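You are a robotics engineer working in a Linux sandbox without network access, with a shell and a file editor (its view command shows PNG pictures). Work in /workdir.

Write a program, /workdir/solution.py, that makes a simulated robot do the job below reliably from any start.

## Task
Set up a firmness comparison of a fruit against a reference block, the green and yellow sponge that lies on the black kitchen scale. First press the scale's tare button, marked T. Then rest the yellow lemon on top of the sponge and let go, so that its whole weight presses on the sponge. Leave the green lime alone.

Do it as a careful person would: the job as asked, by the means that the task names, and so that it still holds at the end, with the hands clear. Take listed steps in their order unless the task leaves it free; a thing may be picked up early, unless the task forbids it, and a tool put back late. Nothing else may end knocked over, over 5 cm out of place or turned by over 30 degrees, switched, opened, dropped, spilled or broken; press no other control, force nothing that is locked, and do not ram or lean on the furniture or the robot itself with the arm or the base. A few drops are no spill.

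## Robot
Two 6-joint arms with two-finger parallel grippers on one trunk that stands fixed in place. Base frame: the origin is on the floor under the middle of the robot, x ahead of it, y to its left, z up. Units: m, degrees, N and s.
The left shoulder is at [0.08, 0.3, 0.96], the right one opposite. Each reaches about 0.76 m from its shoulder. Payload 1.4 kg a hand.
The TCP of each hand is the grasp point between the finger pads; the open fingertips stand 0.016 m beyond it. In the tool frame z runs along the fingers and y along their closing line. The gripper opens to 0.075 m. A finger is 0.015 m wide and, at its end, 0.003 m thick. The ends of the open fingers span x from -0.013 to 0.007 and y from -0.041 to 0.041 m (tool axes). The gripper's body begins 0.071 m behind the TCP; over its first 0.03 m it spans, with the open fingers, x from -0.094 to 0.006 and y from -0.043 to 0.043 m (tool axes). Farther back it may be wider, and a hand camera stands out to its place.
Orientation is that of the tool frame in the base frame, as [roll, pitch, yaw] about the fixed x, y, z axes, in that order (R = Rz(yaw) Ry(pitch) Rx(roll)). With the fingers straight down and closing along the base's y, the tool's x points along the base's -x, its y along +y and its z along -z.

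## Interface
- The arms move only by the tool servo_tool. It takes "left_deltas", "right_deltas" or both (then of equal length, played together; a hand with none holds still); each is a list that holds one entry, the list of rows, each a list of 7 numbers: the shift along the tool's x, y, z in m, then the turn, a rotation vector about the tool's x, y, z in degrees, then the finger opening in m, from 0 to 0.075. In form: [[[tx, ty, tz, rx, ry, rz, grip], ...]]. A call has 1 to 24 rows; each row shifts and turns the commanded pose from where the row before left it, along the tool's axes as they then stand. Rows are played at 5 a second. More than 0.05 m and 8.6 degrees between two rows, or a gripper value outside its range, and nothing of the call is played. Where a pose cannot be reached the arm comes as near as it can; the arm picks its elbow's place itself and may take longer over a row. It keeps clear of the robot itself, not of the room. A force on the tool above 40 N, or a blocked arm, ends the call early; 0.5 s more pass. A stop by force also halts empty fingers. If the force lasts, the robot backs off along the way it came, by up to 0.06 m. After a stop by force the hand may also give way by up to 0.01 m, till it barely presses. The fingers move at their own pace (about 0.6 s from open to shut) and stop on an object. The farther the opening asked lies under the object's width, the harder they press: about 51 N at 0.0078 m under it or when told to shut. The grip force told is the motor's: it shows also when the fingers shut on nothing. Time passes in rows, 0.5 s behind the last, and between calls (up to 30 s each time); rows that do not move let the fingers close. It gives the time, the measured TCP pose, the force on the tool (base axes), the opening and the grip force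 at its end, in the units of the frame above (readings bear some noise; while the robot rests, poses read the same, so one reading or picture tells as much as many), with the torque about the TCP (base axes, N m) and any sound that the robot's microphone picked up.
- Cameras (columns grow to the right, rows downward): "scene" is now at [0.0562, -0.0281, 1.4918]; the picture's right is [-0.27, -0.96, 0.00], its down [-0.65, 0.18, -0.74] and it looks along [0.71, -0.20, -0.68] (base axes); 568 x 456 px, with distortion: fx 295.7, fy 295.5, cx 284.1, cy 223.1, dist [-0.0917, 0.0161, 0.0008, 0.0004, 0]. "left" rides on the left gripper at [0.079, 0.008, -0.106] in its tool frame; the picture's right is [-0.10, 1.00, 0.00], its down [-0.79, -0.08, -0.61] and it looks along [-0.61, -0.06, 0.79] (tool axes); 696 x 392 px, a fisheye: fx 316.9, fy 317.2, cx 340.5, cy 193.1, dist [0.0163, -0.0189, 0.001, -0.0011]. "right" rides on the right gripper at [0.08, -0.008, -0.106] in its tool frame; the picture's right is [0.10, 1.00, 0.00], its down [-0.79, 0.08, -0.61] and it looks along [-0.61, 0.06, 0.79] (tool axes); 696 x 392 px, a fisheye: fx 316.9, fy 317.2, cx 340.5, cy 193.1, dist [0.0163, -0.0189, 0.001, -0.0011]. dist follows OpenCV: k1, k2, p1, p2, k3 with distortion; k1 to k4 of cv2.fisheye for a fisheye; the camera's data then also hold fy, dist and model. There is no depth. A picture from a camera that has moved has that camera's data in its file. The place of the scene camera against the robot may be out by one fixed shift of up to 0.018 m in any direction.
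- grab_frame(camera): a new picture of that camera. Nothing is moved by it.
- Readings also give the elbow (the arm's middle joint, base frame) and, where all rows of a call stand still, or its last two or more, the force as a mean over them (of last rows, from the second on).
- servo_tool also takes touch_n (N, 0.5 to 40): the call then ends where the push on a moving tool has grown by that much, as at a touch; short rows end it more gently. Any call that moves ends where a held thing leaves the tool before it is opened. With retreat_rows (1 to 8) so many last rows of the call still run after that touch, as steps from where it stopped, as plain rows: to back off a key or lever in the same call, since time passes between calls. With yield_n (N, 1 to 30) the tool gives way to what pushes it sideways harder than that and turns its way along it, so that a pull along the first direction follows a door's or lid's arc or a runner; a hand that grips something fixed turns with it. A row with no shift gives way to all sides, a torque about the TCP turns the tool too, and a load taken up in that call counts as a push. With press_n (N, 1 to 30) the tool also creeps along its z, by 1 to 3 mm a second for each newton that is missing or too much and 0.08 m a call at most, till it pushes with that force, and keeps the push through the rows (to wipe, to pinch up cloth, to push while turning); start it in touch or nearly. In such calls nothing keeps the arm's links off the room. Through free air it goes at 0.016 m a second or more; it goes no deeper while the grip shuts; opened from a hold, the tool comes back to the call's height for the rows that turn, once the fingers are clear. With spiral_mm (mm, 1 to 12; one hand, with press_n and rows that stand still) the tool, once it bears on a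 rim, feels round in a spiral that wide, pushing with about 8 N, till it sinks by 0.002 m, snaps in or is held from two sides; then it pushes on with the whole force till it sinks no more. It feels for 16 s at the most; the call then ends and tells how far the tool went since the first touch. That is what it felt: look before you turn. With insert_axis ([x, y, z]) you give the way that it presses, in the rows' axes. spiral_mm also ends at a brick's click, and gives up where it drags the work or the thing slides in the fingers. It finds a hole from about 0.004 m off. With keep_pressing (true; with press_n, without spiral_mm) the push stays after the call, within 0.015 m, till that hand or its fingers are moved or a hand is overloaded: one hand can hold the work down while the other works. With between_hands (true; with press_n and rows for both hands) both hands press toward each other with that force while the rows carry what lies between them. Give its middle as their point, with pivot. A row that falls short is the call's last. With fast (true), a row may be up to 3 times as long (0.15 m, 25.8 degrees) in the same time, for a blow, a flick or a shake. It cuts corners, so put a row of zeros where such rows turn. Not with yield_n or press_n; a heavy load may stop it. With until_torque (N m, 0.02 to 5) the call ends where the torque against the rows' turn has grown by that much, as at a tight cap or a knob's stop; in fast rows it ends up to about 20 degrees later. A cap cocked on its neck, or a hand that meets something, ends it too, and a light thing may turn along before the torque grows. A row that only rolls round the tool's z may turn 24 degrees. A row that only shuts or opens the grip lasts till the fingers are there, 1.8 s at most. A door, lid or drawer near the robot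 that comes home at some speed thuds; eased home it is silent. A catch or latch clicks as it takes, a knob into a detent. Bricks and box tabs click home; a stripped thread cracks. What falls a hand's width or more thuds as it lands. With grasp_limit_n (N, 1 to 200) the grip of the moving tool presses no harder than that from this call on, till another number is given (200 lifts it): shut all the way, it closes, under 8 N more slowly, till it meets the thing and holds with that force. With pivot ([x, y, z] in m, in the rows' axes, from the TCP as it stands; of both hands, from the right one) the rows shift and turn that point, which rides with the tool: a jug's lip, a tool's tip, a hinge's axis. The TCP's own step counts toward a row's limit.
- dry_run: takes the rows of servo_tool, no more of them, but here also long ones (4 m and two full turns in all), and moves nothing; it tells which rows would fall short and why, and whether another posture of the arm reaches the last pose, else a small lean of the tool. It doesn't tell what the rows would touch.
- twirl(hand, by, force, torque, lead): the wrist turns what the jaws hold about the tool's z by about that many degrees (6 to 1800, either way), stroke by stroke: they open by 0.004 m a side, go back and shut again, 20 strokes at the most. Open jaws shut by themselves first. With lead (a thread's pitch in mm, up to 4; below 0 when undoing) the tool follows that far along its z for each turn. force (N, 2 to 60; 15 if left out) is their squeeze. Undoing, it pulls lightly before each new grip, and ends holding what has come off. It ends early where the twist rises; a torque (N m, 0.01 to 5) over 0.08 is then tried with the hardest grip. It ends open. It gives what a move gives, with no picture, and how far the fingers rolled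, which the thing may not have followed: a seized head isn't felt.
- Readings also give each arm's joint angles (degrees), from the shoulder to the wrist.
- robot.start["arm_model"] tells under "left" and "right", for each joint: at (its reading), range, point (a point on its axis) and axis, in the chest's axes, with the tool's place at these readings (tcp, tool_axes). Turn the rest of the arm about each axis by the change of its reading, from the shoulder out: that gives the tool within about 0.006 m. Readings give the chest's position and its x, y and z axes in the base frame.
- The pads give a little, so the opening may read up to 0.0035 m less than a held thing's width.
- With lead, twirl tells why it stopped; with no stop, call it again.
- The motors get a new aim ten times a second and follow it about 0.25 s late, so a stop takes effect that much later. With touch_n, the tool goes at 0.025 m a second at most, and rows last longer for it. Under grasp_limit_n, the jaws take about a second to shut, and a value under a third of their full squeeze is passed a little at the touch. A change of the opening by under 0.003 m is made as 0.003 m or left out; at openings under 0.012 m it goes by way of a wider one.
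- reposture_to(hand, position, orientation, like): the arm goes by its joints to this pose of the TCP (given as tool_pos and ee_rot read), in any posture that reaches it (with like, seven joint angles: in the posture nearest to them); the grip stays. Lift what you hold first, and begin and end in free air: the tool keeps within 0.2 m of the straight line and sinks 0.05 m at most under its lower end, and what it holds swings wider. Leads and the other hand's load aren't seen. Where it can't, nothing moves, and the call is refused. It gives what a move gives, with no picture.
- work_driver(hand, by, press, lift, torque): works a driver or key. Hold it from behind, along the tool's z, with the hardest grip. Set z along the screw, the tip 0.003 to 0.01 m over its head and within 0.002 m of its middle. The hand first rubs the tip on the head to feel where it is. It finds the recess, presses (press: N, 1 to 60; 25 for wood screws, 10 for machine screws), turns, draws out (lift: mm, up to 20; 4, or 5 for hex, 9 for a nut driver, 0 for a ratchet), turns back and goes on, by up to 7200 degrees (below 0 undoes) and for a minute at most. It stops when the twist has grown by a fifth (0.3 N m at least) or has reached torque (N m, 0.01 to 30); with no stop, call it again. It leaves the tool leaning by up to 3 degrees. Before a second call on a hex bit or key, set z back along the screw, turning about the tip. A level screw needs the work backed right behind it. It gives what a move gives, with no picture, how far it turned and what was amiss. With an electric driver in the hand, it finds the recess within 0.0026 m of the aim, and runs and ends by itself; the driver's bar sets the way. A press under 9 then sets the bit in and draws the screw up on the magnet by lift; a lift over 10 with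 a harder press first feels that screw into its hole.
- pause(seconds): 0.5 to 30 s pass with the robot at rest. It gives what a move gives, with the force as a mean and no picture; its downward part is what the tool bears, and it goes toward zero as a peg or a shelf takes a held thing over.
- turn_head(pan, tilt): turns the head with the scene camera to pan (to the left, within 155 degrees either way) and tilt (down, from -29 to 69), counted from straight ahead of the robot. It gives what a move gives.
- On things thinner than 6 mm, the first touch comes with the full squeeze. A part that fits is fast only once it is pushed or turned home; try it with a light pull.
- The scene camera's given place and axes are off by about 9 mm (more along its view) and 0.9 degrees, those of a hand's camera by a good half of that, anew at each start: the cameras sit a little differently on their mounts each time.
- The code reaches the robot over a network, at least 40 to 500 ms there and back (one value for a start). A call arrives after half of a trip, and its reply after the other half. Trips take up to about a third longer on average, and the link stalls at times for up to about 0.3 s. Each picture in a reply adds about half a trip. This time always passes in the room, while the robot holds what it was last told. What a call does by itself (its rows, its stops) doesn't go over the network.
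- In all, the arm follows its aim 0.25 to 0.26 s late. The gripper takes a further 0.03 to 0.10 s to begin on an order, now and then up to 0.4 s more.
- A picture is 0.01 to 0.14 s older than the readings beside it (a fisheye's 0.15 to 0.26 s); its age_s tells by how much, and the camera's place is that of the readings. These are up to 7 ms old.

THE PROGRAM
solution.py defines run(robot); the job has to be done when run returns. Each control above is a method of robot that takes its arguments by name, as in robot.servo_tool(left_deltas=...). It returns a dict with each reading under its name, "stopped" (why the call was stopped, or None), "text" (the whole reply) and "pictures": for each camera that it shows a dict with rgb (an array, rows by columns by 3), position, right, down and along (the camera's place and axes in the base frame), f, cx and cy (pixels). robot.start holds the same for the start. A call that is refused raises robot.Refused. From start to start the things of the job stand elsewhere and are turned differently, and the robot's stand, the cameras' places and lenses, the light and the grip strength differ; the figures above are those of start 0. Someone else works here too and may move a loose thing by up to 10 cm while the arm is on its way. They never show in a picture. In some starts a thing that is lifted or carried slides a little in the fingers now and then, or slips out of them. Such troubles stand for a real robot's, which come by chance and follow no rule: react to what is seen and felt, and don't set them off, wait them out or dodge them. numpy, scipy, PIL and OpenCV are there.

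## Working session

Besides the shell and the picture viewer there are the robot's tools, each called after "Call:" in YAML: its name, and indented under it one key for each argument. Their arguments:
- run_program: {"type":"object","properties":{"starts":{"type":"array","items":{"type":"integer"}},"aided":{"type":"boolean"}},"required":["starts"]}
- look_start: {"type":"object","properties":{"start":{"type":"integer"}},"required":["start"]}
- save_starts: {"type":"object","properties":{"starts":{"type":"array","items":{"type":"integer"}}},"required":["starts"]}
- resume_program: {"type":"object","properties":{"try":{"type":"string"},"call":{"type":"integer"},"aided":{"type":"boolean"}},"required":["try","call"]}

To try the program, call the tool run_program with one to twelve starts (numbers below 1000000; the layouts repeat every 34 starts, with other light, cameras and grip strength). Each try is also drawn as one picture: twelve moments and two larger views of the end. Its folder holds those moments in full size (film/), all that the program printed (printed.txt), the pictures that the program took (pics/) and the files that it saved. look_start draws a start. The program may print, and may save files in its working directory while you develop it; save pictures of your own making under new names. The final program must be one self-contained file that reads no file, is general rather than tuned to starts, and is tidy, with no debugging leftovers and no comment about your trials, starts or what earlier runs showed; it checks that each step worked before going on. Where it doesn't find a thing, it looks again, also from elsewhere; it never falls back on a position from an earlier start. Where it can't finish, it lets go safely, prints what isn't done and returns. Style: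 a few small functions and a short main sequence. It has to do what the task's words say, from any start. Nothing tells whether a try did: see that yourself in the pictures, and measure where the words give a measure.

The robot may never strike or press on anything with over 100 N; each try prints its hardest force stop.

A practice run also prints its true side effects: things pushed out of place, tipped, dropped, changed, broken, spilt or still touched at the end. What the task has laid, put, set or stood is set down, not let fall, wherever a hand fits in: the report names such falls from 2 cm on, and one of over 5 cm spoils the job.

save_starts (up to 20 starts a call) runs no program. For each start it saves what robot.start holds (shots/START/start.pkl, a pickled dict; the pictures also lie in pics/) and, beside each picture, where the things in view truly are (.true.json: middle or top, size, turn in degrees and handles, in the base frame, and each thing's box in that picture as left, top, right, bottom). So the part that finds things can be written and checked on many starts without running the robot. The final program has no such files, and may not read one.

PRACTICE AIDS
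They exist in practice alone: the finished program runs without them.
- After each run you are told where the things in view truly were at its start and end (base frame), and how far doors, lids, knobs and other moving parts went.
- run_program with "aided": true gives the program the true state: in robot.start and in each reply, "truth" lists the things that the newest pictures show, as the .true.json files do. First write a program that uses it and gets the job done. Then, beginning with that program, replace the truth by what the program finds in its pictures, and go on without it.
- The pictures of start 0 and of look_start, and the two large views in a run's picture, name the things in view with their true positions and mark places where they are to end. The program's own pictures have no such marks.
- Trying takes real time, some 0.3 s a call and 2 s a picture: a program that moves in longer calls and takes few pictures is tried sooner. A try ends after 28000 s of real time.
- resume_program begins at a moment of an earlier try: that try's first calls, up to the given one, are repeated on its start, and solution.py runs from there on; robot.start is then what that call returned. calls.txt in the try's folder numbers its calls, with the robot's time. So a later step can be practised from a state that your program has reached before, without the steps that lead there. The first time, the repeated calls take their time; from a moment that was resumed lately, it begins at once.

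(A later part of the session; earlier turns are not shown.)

View /workdir/dev/m0.png

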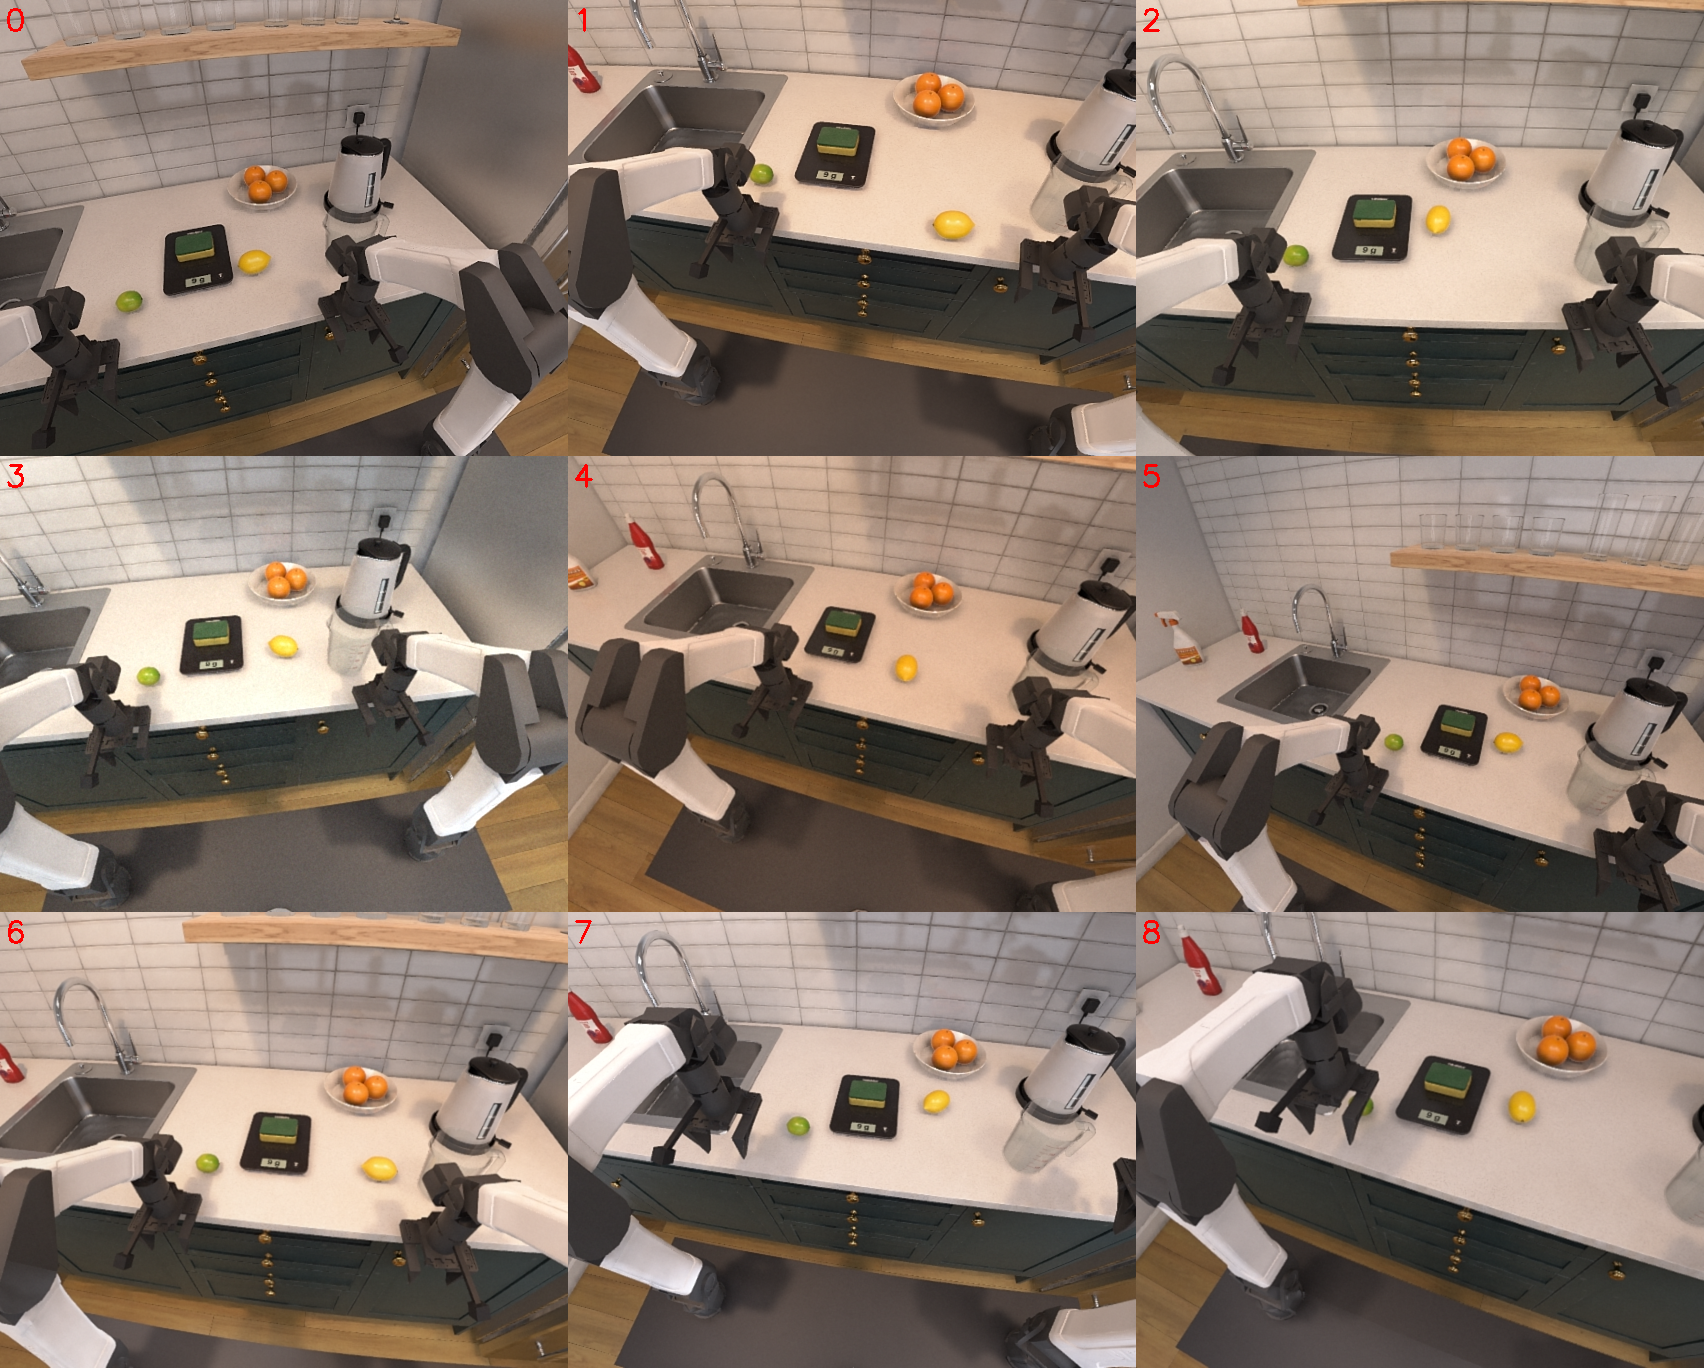

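View /workdir/dev/m1.png

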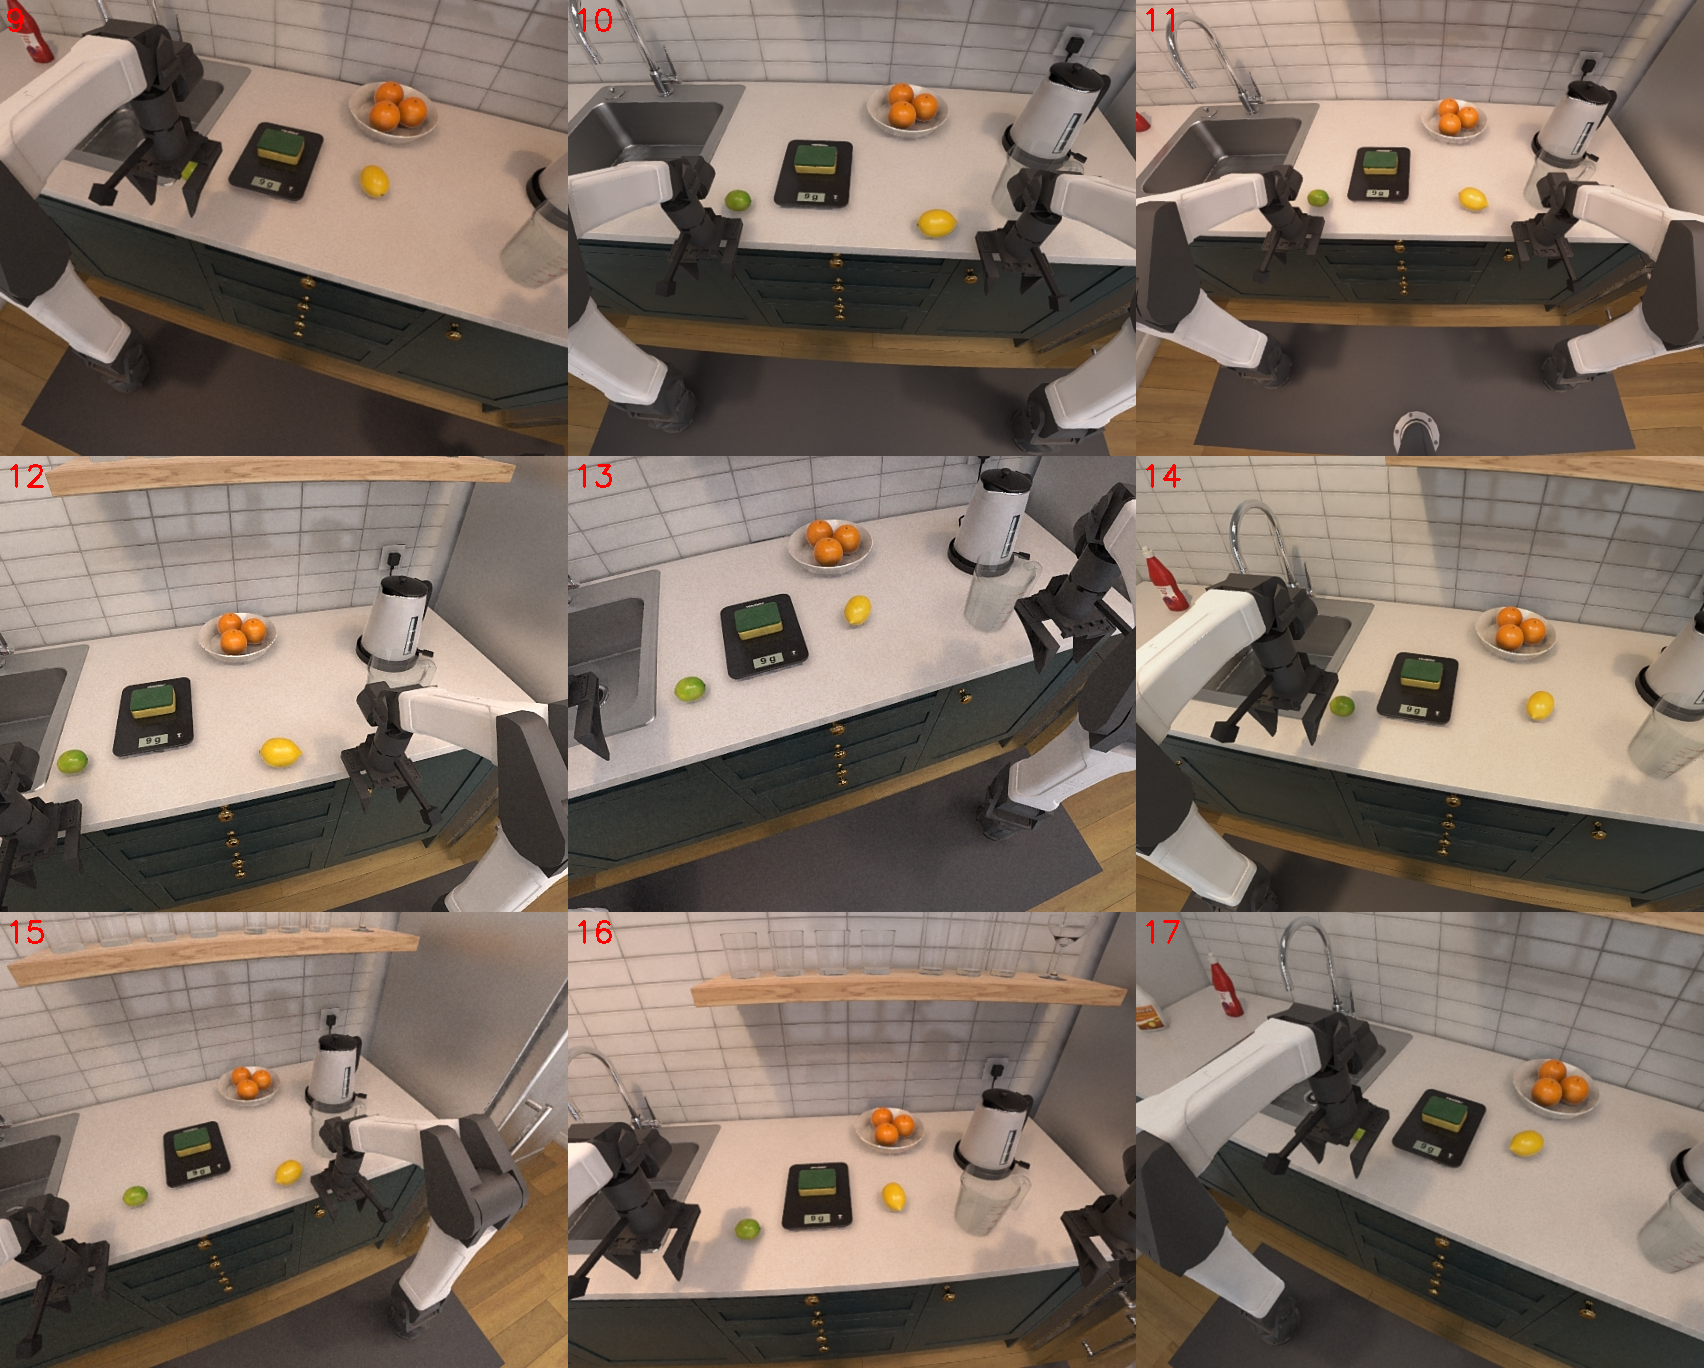

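View /workdir/dev/m2.png

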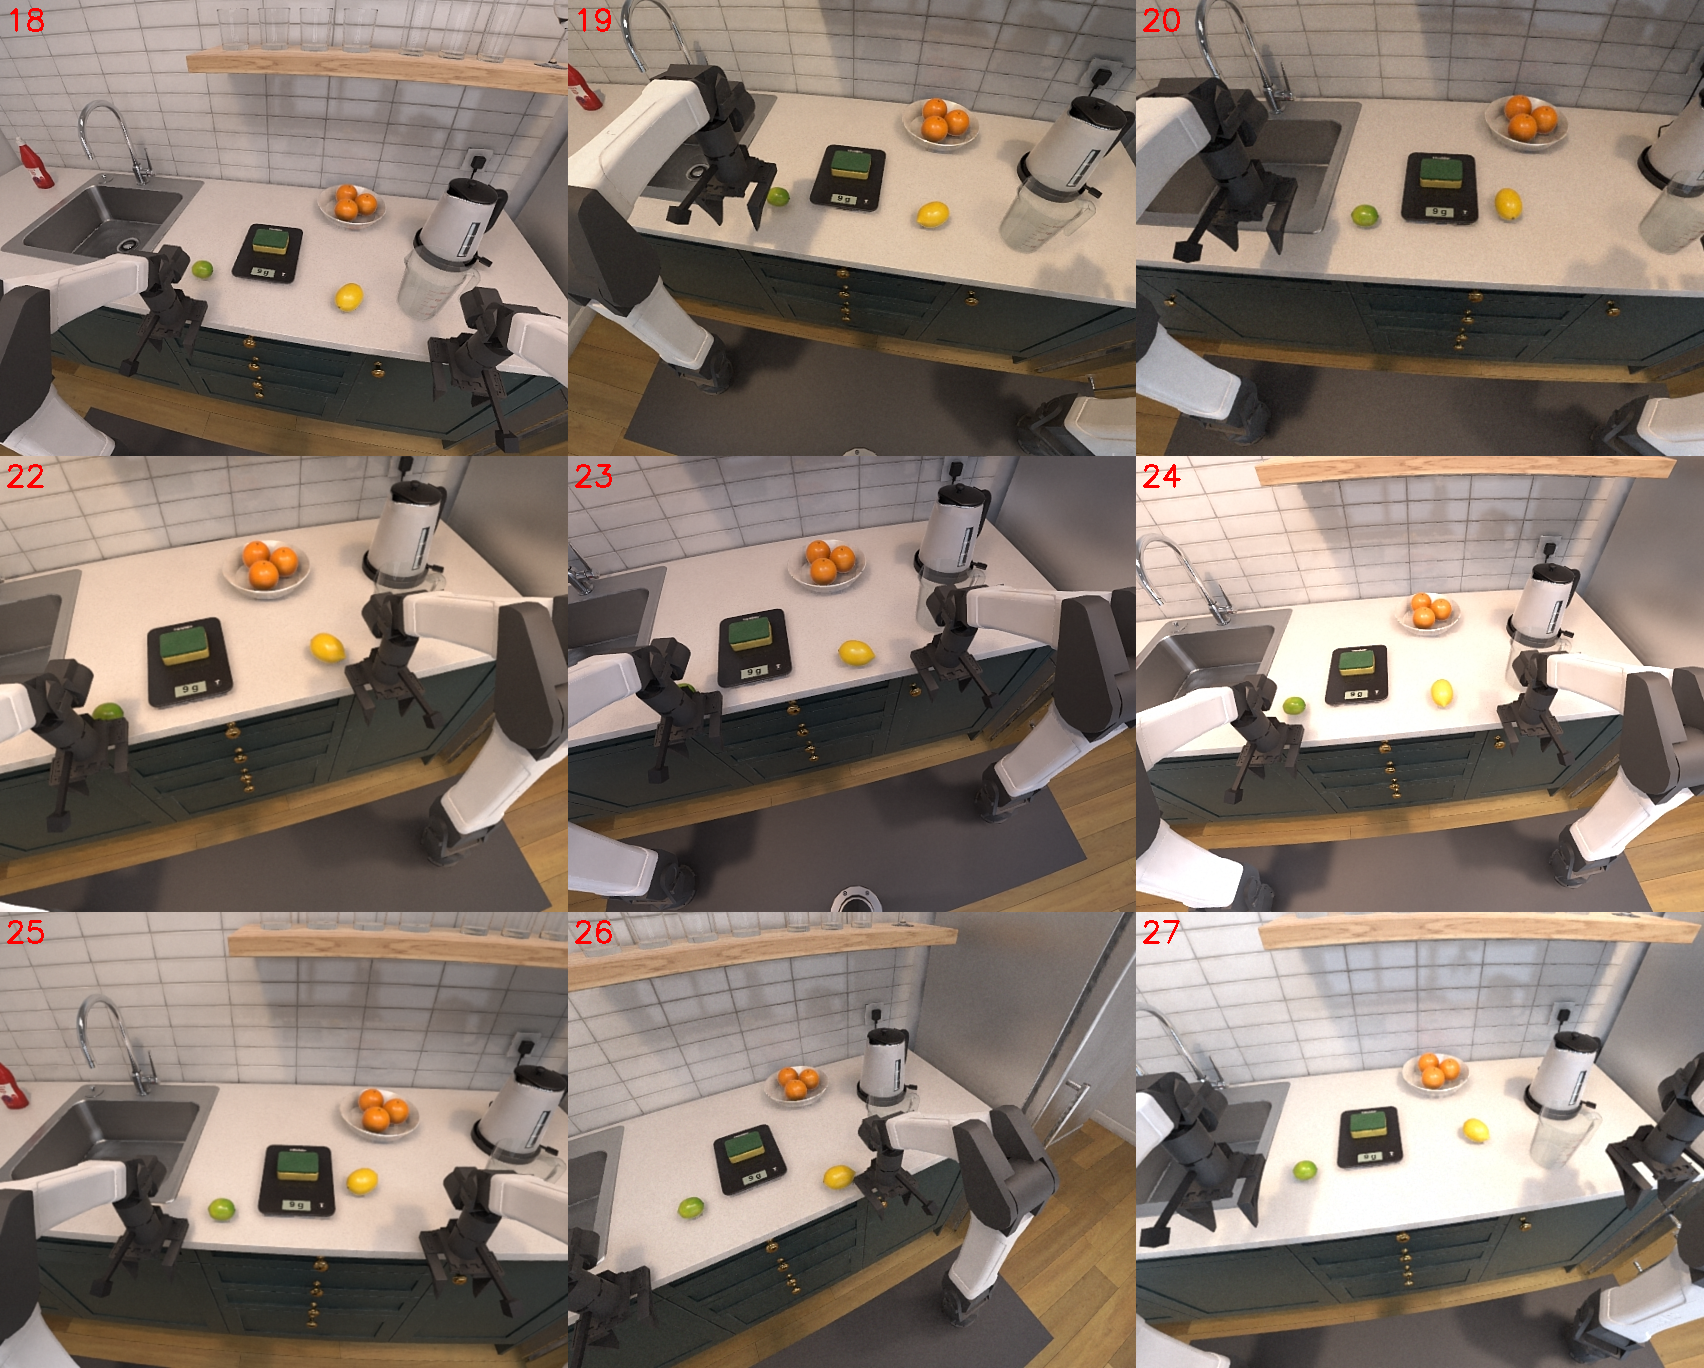

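View /workdir/dev/m3.png

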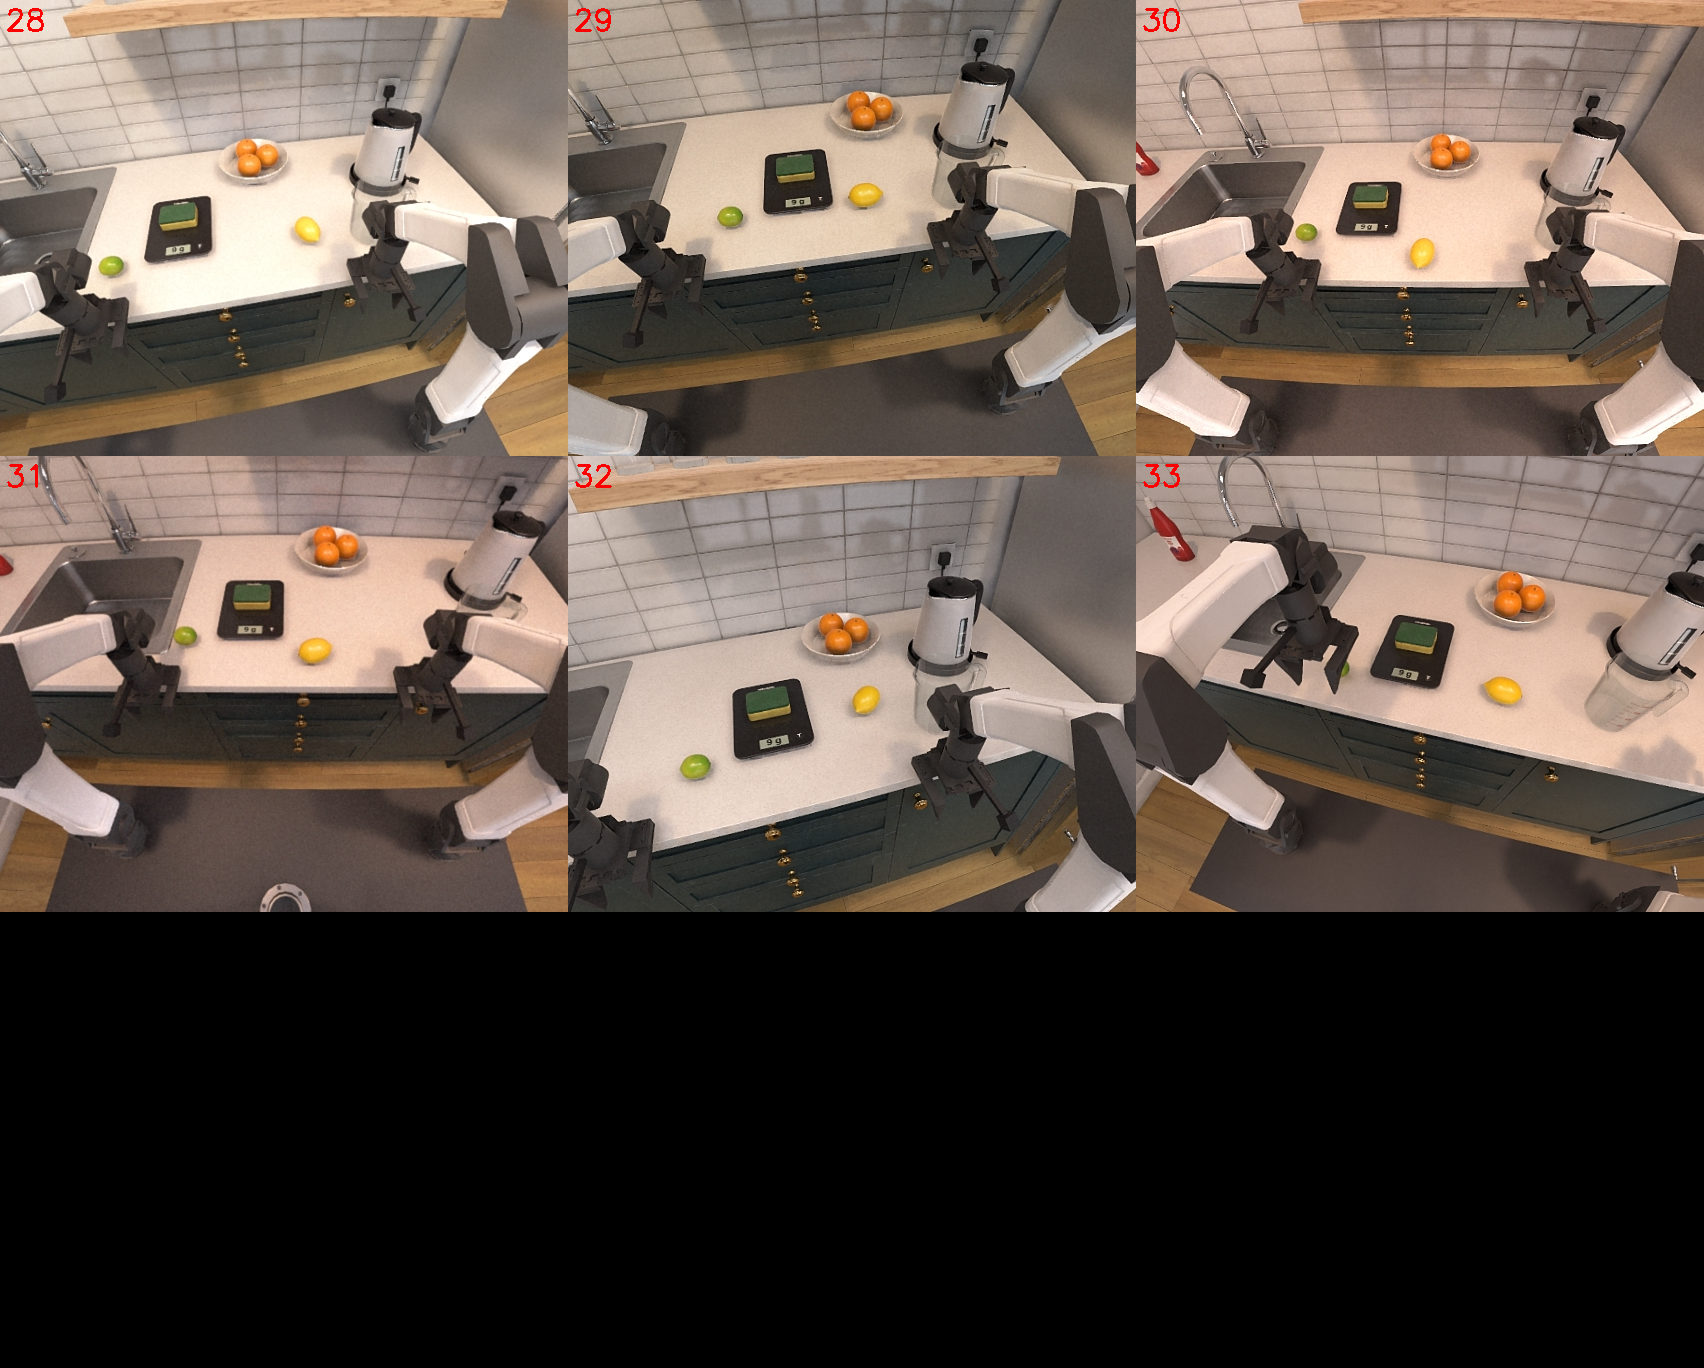

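```bash
cd /workdir; cat > dev/kin.py <<'E'
import pickle,numpy as np
from scipy.spatial.transform import Rotation as Rot
def fk(m,q,upto=False):
    R=np.eye(3);p=np.zeros(3)
    pts=[]
    for i in range(7):
        ax=np.array(m['axis'][i]);pt=np.array(m['point'][i])
        pts.append(R@pt+p)
        if not ax.any(): continue
        Ri=Rot.from_rotvec(ax/np.linalg.norm(ax)*np.radians(q[i]-m['at'][i])).as_matrix()
        p=R@(pt-Ri@pt)+p;R=R@Ri
    return R@np.array(m['tcp'])+p,R@np.array(m['tool_axes']).T,pts
if __name__=='__main__':
    np.set_printoptions(precision=4,suppress=True)
    for s in (0,7,22):
        d=pickle.load(open(f'shots/{s}/start.pkl','rb'))
        for h in ('left','right'):
            m=d['arm_model'][h]
            p,R,pts=fk(m,[0,0,0,90,0,90,0])
            print(s,h,m['at'],p,'\n',R,'\n',np.array(pts))
E
python3 dev/kin.py
python3 - <<'E'
import cv2,numpy as np
a=cv2.imread('/workdir/shots/9/pics/000_scene.png')[20:240,80:420]
b=cv2.imread('/workdir/shots/20/pics/000_scene.png')[70:290,20:360]
cv2.imwrite('/workdir/dev/z.png',cv2.resize(np.vstack([a,b]),None,fx=3,fy=3,interpolation=cv2.INTER_CUBIC))
E
```

```text
0 left [-0.31, 7.84, 0.0, 118.15, 53.25, 89.76, -0.33] [0.5653 0.3    0.28  ] 
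 [[ 0.     -0.0001  1.    ]
 [-0.0001  1.      0.    ]
 [-1.     -0.      0.    ]] 
 [[ 0.06    0.3    -0.0409]
 [ 0.08    0.3     0.    ]
 [ 0.08    0.3     0.    ]
 [ 0.08    0.3     0.264 ]
 [ 0.325   0.2999  0.324 ]
 [ 0.399   0.3     0.3635]
 [ 0.4343  0.3     0.3239]]
0 right [10.97, 7.67, 0.0, 118.7, 53.41, 89.61, 11.06] [ 0.5652 -0.3     0.28  ] 
 [[ 0.      0.      1.    ]
 [-0.0001  1.     -0.    ]
 [-1.     -0.0001  0.    ]] 
 [[ 0.06   -0.3    -0.0409]
 [ 0.08   -0.3     0.    ]
 [ 0.08   -0.3     0.    ]
 [ 0.08   -0.3     0.264 ]
 [ 0.3249 -0.2999  0.324 ]
 [ 0.399  -0.3     0.3636]
 [ 0.4342 -0.3     0.324 ]]
7 left [0.32, 5.05, 0.0, 87.56, 88.21, 90.44, -0.29] [0.5652 0.3    0.2801] 
 [[ 0.0002 -0.0001  1.    ]
 [ 0.0001  1.      0.    ]
 [-1.      0.0001  0.0002]] 
 [[ 0.06    0.3    -0.0409]
 [ 0.08    0.3     0.    ]
 [ 0.08    0.3     0.    ]
 [ 0.08    0.2999  0.264 ]
 [ 0.325   0.2999  0.324 ]
 [ 0.3989  0.2999  0.3635]
 [ 0.4343  0.2999  0.324 ]]
7 right [-36.17, 1.26, 0.0, 90.72, 87.33, 90.69, -35.97] [ 0.5653 -0.3     0.2801] 
 [[ 0.0001  0.0002  1.    ]
 [-0.      1.0001 -0.0001]
 [-1.      0.      0.0001]] 
 [[ 0.06   -0.3    -0.0409]
 [ 0.08   -0.3    -0.    ]
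 [ 0.08   -0.3    -0.    ]
 [ 0.08   -0.3     0.264 ]
 [ 0.325  -0.2999  0.3241]
 [ 0.3991 -0.3     0.3636]
 [ 0.4343 -0.3     0.3241]]
22 left [11.17, 7.46, 0.0, 118.55, 53.6, 90.21, 10.92] [0.5653 0.3    0.28  ] 
 [[ 0.     -0.      1.    ]
 [ 0.0001  1.     -0.    ]
 [-1.      0.0001  0.    ]] 
 [[ 0.06    0.3    -0.0409]
 [ 0.08    0.3     0.    ]
 [ 0.08    0.3     0.    ]
 [ 0.0799  0.3     0.264 ]
 [ 0.3251  0.2999  0.324 ]
 [ 0.399   0.3     0.3634]
 [ 0.4343  0.3     0.3239]]
22 right [-0.29, 7.91, 0.0, 118.3, 53.45, 90.47, -0.33] [ 0.5653 -0.2999  0.2801] 
 [[ 0.      0.      1.0001]
 [ 0.0001  1.     -0.    ]
 [-1.      0.      0.    ]] 
 [[ 0.06   -0.3    -0.0409]
 [ 0.08   -0.3     0.    ]
 [ 0.08   -0.3     0.    ]
 [ 0.08   -0.3     0.264 ]
 [ 0.3249 -0.2999  0.324 ]
 [ 0.399  -0.3     0.3636]
 [ 0.4342 -0.3     0.3241]]
```

View /workdir/dev/z.png

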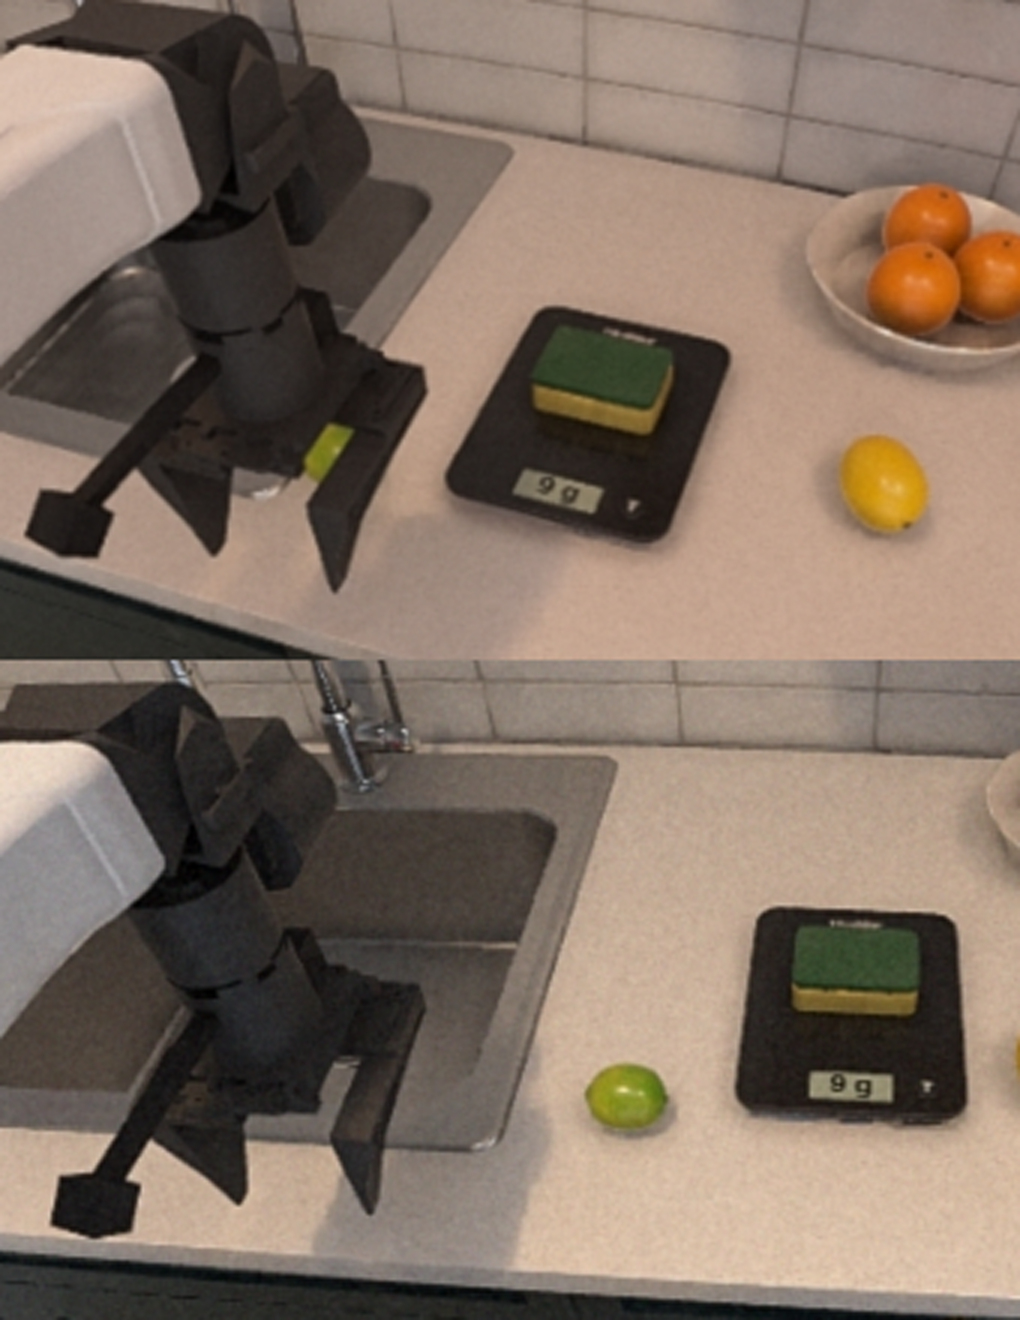

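```bash
cd /workdir; cat >> dev/kin.py <<'E'

L1=0.264;L2=np.hypot(.245,.06);A2=np.arctan2(.06,.245);L3=.074;TZ=.1663;TX=.044
def ik(side,p,R):
    """side=+1 left, -1 right; returns joints (deg) q1,q2,q3,q4,q5,q6 or None, and stretch"""
    W=p-TZ*R[:,2]-TX*R[:,0]-np.array([.06,.3*side,.96])
    az=np.arctan2(W[1],W[0]);r=np.hypot(W[0],W[1])-.02
    Rp=Rot.from_euler('z',-az).as_matrix()@R
    z=Rp[:,2]
    sw=np.arcsin(np.clip(z[1],-1,1));pit=np.arctan2(-z[2],z[0])
    B=Rot.from_euler('YZ',[pit,sw]).as_matrix()@np.array([[0,0,1],[0,1,0],[-1,0,0.]])
    D=B.T@Rp;roll=np.arctan2(D[1,0],D[0,0])
    u=r-L3*np.cos(pit);v=W[2]+L3*np.sin(pit)
    d=np.hypot(u,v)
    if d>=L1+L2: return None,d
    bend=np.arccos((d*d-L1*L1-L2*L2)/(2*L1*L2))
    q2=np.arctan2(u,v)-np.arctan2(L2*np.sin(bend),L1+L2*np.cos(bend))
    q3=bend+A2
    q4=pit-q2-q3+np.pi/2
    return np.degrees([-side*az,q2,q3,q4,np.pi/2+side*sw,-side*roll]),d
def pose(head,tilt,roll=0):
    return Rot.from_euler('ZYX',[head,-tilt,roll],degrees=True).as_matrix()@np.diag([-1,1,-1.])
LO=np.array([-148,-88,2,-88,2,-118]);HI=np.array([173,118,175,88,178,118])
def ok(side,p,R,dmax=.505,m=4):
    q,d=ik(side,p,R)
    return q is not None and d<dmax and (q>LO+m).all() and (q<HI-m).all()
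E
cat > dev/feas.py <<'E'
import sys;sys.path.insert(0,'dev')
from kin import *
import json,os
d=pickle.load(open('shots/7/start.pkl','rb'))
for h,s in(('left',1),('right',-1)):
    q=[20,30,0,70,20,120,35]
    p,R,_=fk(d['arm_model'][h],q);print(ik(s,p+[0,0,.96],R))
for s in range(34):
    if not os.path.exists(f'shots/{s}/start.pkl'): continue
    T={t['name']:t for t in json.load(open(f'shots/{s}/pics/000_scene.true.json'))['things']}
    lem=np.array(T['lemon']['centre']);c=np.array(T['lemon']['corners'])
    dd=[(np.linalg.norm(c[i,:2]-c[j,:2]),i,j) for i in range(4) for j in range(i)]
    l,i,j=max(dd);ax=c[i]-c[j];yaw=(np.degrees(np.arctan2(ax[1],ax[0]))+90)%180-90
    sp=np.array(T['sponge']['centre']);sp[2]=1.0
    btn=np.array(T['kitchen scale tare button']['centre'])+[0,0,.04]
    out=f'{s:2d} lem {lem[:2]} yaw {yaw:4.0f} len {l:.3f} sp {sp[:2]}'
    for side in(1,-1):
        def mint(p,heads):
            for t in range(0,90,2):
                for hd in heads:
                    if ok(side,p,pose(hd,t)): return t
            return 99
        rng=[]
        for hd in (yaw,yaw+180):
            ts=[t for t in range(-60,62,2) if ok(side,lem+[0,0,.01],pose(hd,t))]
            rng.append((ts[0],ts[-1]) if ts else None)
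        out+=f' | {"L" if side>0 else "R"} btn {mint(btn,range(-90,91,5))} sp {mint(sp,range(-90,91,5))} lem {rng}'
    print(out)
E
python3 dev/feas.py
```

```text
(array([ 20.00503522,  29.98445777,  70.00907479,  19.99843096,
       120.00697645,  34.99580722]), np.float64(0.4553203818245358))
(array([ 20.01427007,  30.01715279,  69.94770133,  20.03306588,
       120.0220987 ,  35.00475927]), np.float64(0.45545057218067686))
 0 lem [ 0.546 -0.067] yaw  -84 len 0.084 sp [0.635 0.074] | L btn 32 sp 50 lem [(56, 60), None] | R btn 36 sp 64 lem [(-60, -48), None]
 1 lem [ 0.428 -0.12 ] yaw  -81 len 0.085 sp [0.635 0.159] | L btn 24 sp 44 lem [(34, 60), None] | R btn 46 sp 80 lem [(-60, 14), (-8, 60)]
 2 lem [ 0.624 -0.002] yaw   -9 len 0.085 sp [0.635 0.149] | L btn 24 sp 44 lem [(50, 60), None] | R btn 46 sp 78 lem [(58, 60), None]
 3 lem [ 0.564 -0.088] yaw   67 len 0.085 sp [0.635 0.109] | L btn 28 sp 46 lem [None, None] | R btn 40 sp 70 lem [(36, 60), None]
 4 lem [0.517 0.021] yaw    4 len 0.084 sp [0.635 0.228] | L btn 18 sp 42 lem [(30, 60), None] | R btn 58 sp 99 lem [(34, 60), None]
 5 lem [ 0.607 -0.04 ] yaw  -76 len 0.086 sp [0.635 0.113] | L btn 28 sp 46 lem [None, None] | R btn 40 sp 70 lem [None, None]
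 6 lem [ 0.535 -0.157] yaw   86 len 0.085 sp [0.635 0.1  ] | L btn 28 sp 48 lem [None, None] | R btn 38 sp 68 lem [(30, 60), (-60, -14)]
 7 lem [ 0.59  -0.136] yaw  -47 len 0.086 sp [0.585 0.048] | L btn 26 sp 42 lem [(60, 60), None] | R btn 24 sp 52 lem [(58, 60), (-60, -40)]
 8 lem [0.565 0.002] yaw   12 len 0.085 sp [0.585 0.175] | L btn 12 sp 34 lem [(46, 60), None] | R btn 42 sp 70 lem [(38, 60), None]
 9 lem [ 0.554 -0.025] yaw   34 len 0.085 sp [0.585 0.196] | L btn 10 sp 32 lem [None, None] | R btn 44 sp 76 lem [(32, 60), None]
10 lem [ 0.426 -0.155] yaw  -81 len 0.085 sp [0.594 0.115] | L btn 20 sp 38 lem [(40, 60), None] | R btn 34 sp 62 lem [(-60, 22), (-18, 60)]
11 lem [ 0.474 -0.142] yaw   60 len 0.085 sp [0.6   0.115] | L btn 20 sp 40 lem [None, None] | R btn 34 sp 64 lem [(6, 60), None]
12 lem [ 0.434 -0.123] yaw   74 len 0.085 sp [0.635 0.129] | L btn 26 sp 46 lem [None, (52, 60)] | R btn 42 sp 74 lem [(0, 60), None]
13 lem [ 0.551 -0.213] yaw  -39 len 0.085 sp [0.585 0.007] | L btn 30 sp 46 lem [None, None] | R btn 20 sp 48 lem [(22, 60), None]
14 lem [ 0.543 -0.16 ] yaw  -24 len 0.085 sp [0.585 0.122] | L btn 16 sp 36 lem [(58, 60), None] | R btn 34 sp 62 lem [(22, 60), None]
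15 lem [ 0.441 -0.198] yaw  -67 len 0.086 sp [0.635 0.021] | L btn 38 sp 54 lem [(48, 60), None] | R btn 30 sp 58 lem [(-26, 58), (-60, 26)]
16 lem [ 0.528 -0.157] yaw    8 len 0.085 sp [0.585 0.035] | L btn 28 sp 44 lem [None, None] | R btn 22 sp 50 lem [(16, 60), None]
17 lem [0.583 0.004] yaw  -46 len 0.085 sp [0.585 0.206] | L btn 10 sp 32 lem [(42, 60), None] | R btn 46 sp 78 lem [None, None]
18 lem [ 0.483 -0.078] yaw  -34 len 0.085 sp [0.635 0.145] | L btn 24 sp 44 lem [(34, 60), None] | R btn 44 sp 76 lem [(16, 60), (-60, -4)]
19 lem [ 0.464 -0.089] yaw  -53 len 0.085 sp [0.585 0.125] | L btn 16 sp 36 lem [(32, 60), None] | R btn 34 sp 62 lem [(16, 52), (-58, -2)]
20 lem [ 0.505 -0.155] yaw    9 len 0.085 sp [ 0.585 -0.005] | L btn 32 sp 46 lem [None, None] | R btn 18 sp 46 lem [(12, 60), None]
22 lem [ 0.466 -0.226] yaw   38 len 0.085 sp [0.547 0.065] | L btn 16 sp 34 lem [None, None] | R btn 20 sp 48 lem [(2, 60), None]
23 lem [ 0.429 -0.116] yaw   64 len 0.085 sp [0.546 0.115] | L btn 10 sp 30 lem [(-60, -52), None] | R btn 26 sp 54 lem [(0, 60), None]
24 lem [ 0.468 -0.109] yaw   -3 len 0.085 sp [0.598 0.115] | L btn 20 sp 40 lem [(44, 60), None] | R btn 34 sp 64 lem [(8, 60), None]
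25 lem [ 0.535 -0.134] yaw  -59 len 0.085 sp [0.572 0.015] | L btn 28 sp 42 lem [(52, 60), None] | R btn 18 sp 46 lem [None, None]
26 lem [ 0.426 -0.206] yaw   83 len 0.086 sp [ 0.635 -0.016] | L btn 42 sp 58 lem [None, (58, 60)] | R btn 26 sp 54 lem [(-14, 60), (-60, 16)]
27 lem [ 0.556 -0.223] yaw   36 len 0.086 sp [0.616 0.065] | L btn 28 sp 46 lem [None, None] | R btn 32 sp 60 lem [(20, 60), None]
28 lem [ 0.526 -0.183] yaw   23 len 0.086 sp [0.635 0.147] | L btn 24 sp 44 lem [None, None] | R btn 44 sp 78 lem [(14, 60), None]
29 lem [ 0.518 -0.126] yaw  -89 len 0.085 sp [0.635 0.036] | L btn 36 sp 52 lem [(60, 60), None] | R btn 32 sp 60 lem [(-60, -12), (26, 60)]
30 lem [0.441 0.002] yaw  -13 len 0.084 sp [0.635 0.155] | L btn 24 sp 44 lem [(16, 60), None] | R btn 46 sp 80 lem [(18, 60), None]
31 lem [ 0.458 -0.066] yaw  -72 len 0.085 sp [0.635 0.092] | L btn 30 sp 48 lem [(30, 60), None] | R btn 38 sp 68 lem [(-60, -4), (18, 60)]
32 lem [ 0.588 -0.207] yaw  -46 len 0.085 sp [0.635 0.015] | L btn 38 sp 54 lem [None, None] | R btn 30 sp 58 lem [(38, 60), None]
33 lem [ 0.443 -0.062] yaw   82 len 0.085 sp [0.545 0.165] | L btn 0 sp 26 lem [None, (34, 60)] | R btn 34 sp 62 lem [(8, 60), None]
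```

```bash
cd /workdir; cat > solution.py <<'E'
import numpy as np, pickle
from scipy.spatial.transform import Rotation as Rot
np.set_printoptions(precision=4,suppress=True)
def pose(head,tilt,roll=0):
    return Rot.from_euler('ZYX',[head,-tilt,roll],degrees=True).as_matrix()@np.diag([-1,1,-1.])
def read(r,h):
    return np.array(r[h+'_tool_pos']),Rot.from_euler('xyz',r[h+'_ee_rot'],degrees=True).as_matrix()
def rows(p0,R0,p1,R1,grip,step=.025,ang=6):
    rv=Rot.from_matrix(R0.T@R1).as_rotvec(degrees=True)
    n=max(1,int(np.ceil(max(np.linalg.norm(p1-p0)/step,np.linalg.norm(rv)/ang))))
    out=[];R=R0
    for i in range(n):
        out.append([*(R.T@(p1-p0)/n),*(rv/n),grip]);R=R@Rot.from_rotvec(rv/n,degrees=True).as_matrix()
    return [[float(v) for v in r] for r in out]
LOG=[]
def run(robot):
    st={'r':robot.start}
    cmd={h:read(robot.start,h) for h in('left','right')}
    def go(h,p,R,grip,**k):
        p=np.array(p,float)
        rs=rows(*cmd[h],p,R,grip,**{a:k.pop(a) for a in ('step',) if a in k})
        for i in range(0,len(rs),24):
            r=robot.servo_tool(**{h+'_deltas':[rs[i:i+24]]},**k)
        cmd[h]=(p,R);st['r']=r
        pm,Rm=read(r,h)
        print(h,'cmd',p,'err',pm-p,Rot.from_matrix(Rm@R.T).as_rotvec(degrees=True),r[h+'_contact_force'],r['stopped'],list(r['pictures']),r['t'])
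        LOG.append(r)
        return r
    def shot(c):
        r=robot.grab_frame(camera=c);LOG.append(r);return r
    T={t['name']:t for t in robot.start['truth']}
    print(robot.start['truth'][0])
    for h,s in(('left',1),('right',-1)):
        p,R=cmd[h]
        r=go(h,[p[0]-.02,p[1],1.03],pose(0,10),.075)
        r=go(h,[.25,.47*s,1.10],pose(40*s,25),.075)
    print(r['text']);print(r.keys())
    r=robot.turn_head(pan=0,tilt=50);print(r['text'],list(r['pictures']));LOG.append(r)
    r=shot('scene');print(r['text'])
    b=np.array(T['kitchen scale tare button']['handles'][0])
    hd=np.degrees(np.arctan2(b[1]-.3,b[0]-.06))
    R=pose(hd,36)
    tip=np.array([0,0,.016])
    go('left',b+[0,0,.14]-R@tip-.05*R[:,2],R,.075);shot('left')
    go('left',b+[0,0,.06]-R@tip,R,.075);shot('left')
    go('left',b+[0,0,.06]-R@tip,R,0);shot('left')
    for i in range(3): go('left',b+[0,0,.06]-R@tip,R,0)
    go('left',b+[0,0,.03]-R@tip,R,0);shot('left');shot('scene')
    for i in range(4):
        go('left',b+[0.002*(i+1),0,.03]-R@tip,R,0)
    for i in range(4):
        go('left',b+[0.008,0.002*(i+1),.03]-R@tip,R,0)
    for i in range(4):
        go('left',b+[0.008,0.008,.03+0.002*(i+1)]-R@tip,R,0)
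    shot('left')
    r=go('left',b+[0,0,.03]-R@tip,R,0);shot('left')
    r=go('left',b+[0,0,-.015]-R@tip,R,0,step=.004,touch_n=8);print(r['text']);shot('left')
    r=robot.servo_tool(left_deltas=[[[0,0,0,0,0,0,0]]*3]);print(r['text'])
    cmd['left']=read(r,'left')
    r=go('left',b+[0,0,.04]-R@tip,R,0);shot('left');shot('scene')
    pickle.dump(LOG,open('log.pkl','wb'))
E
```

```text
(no output)
```

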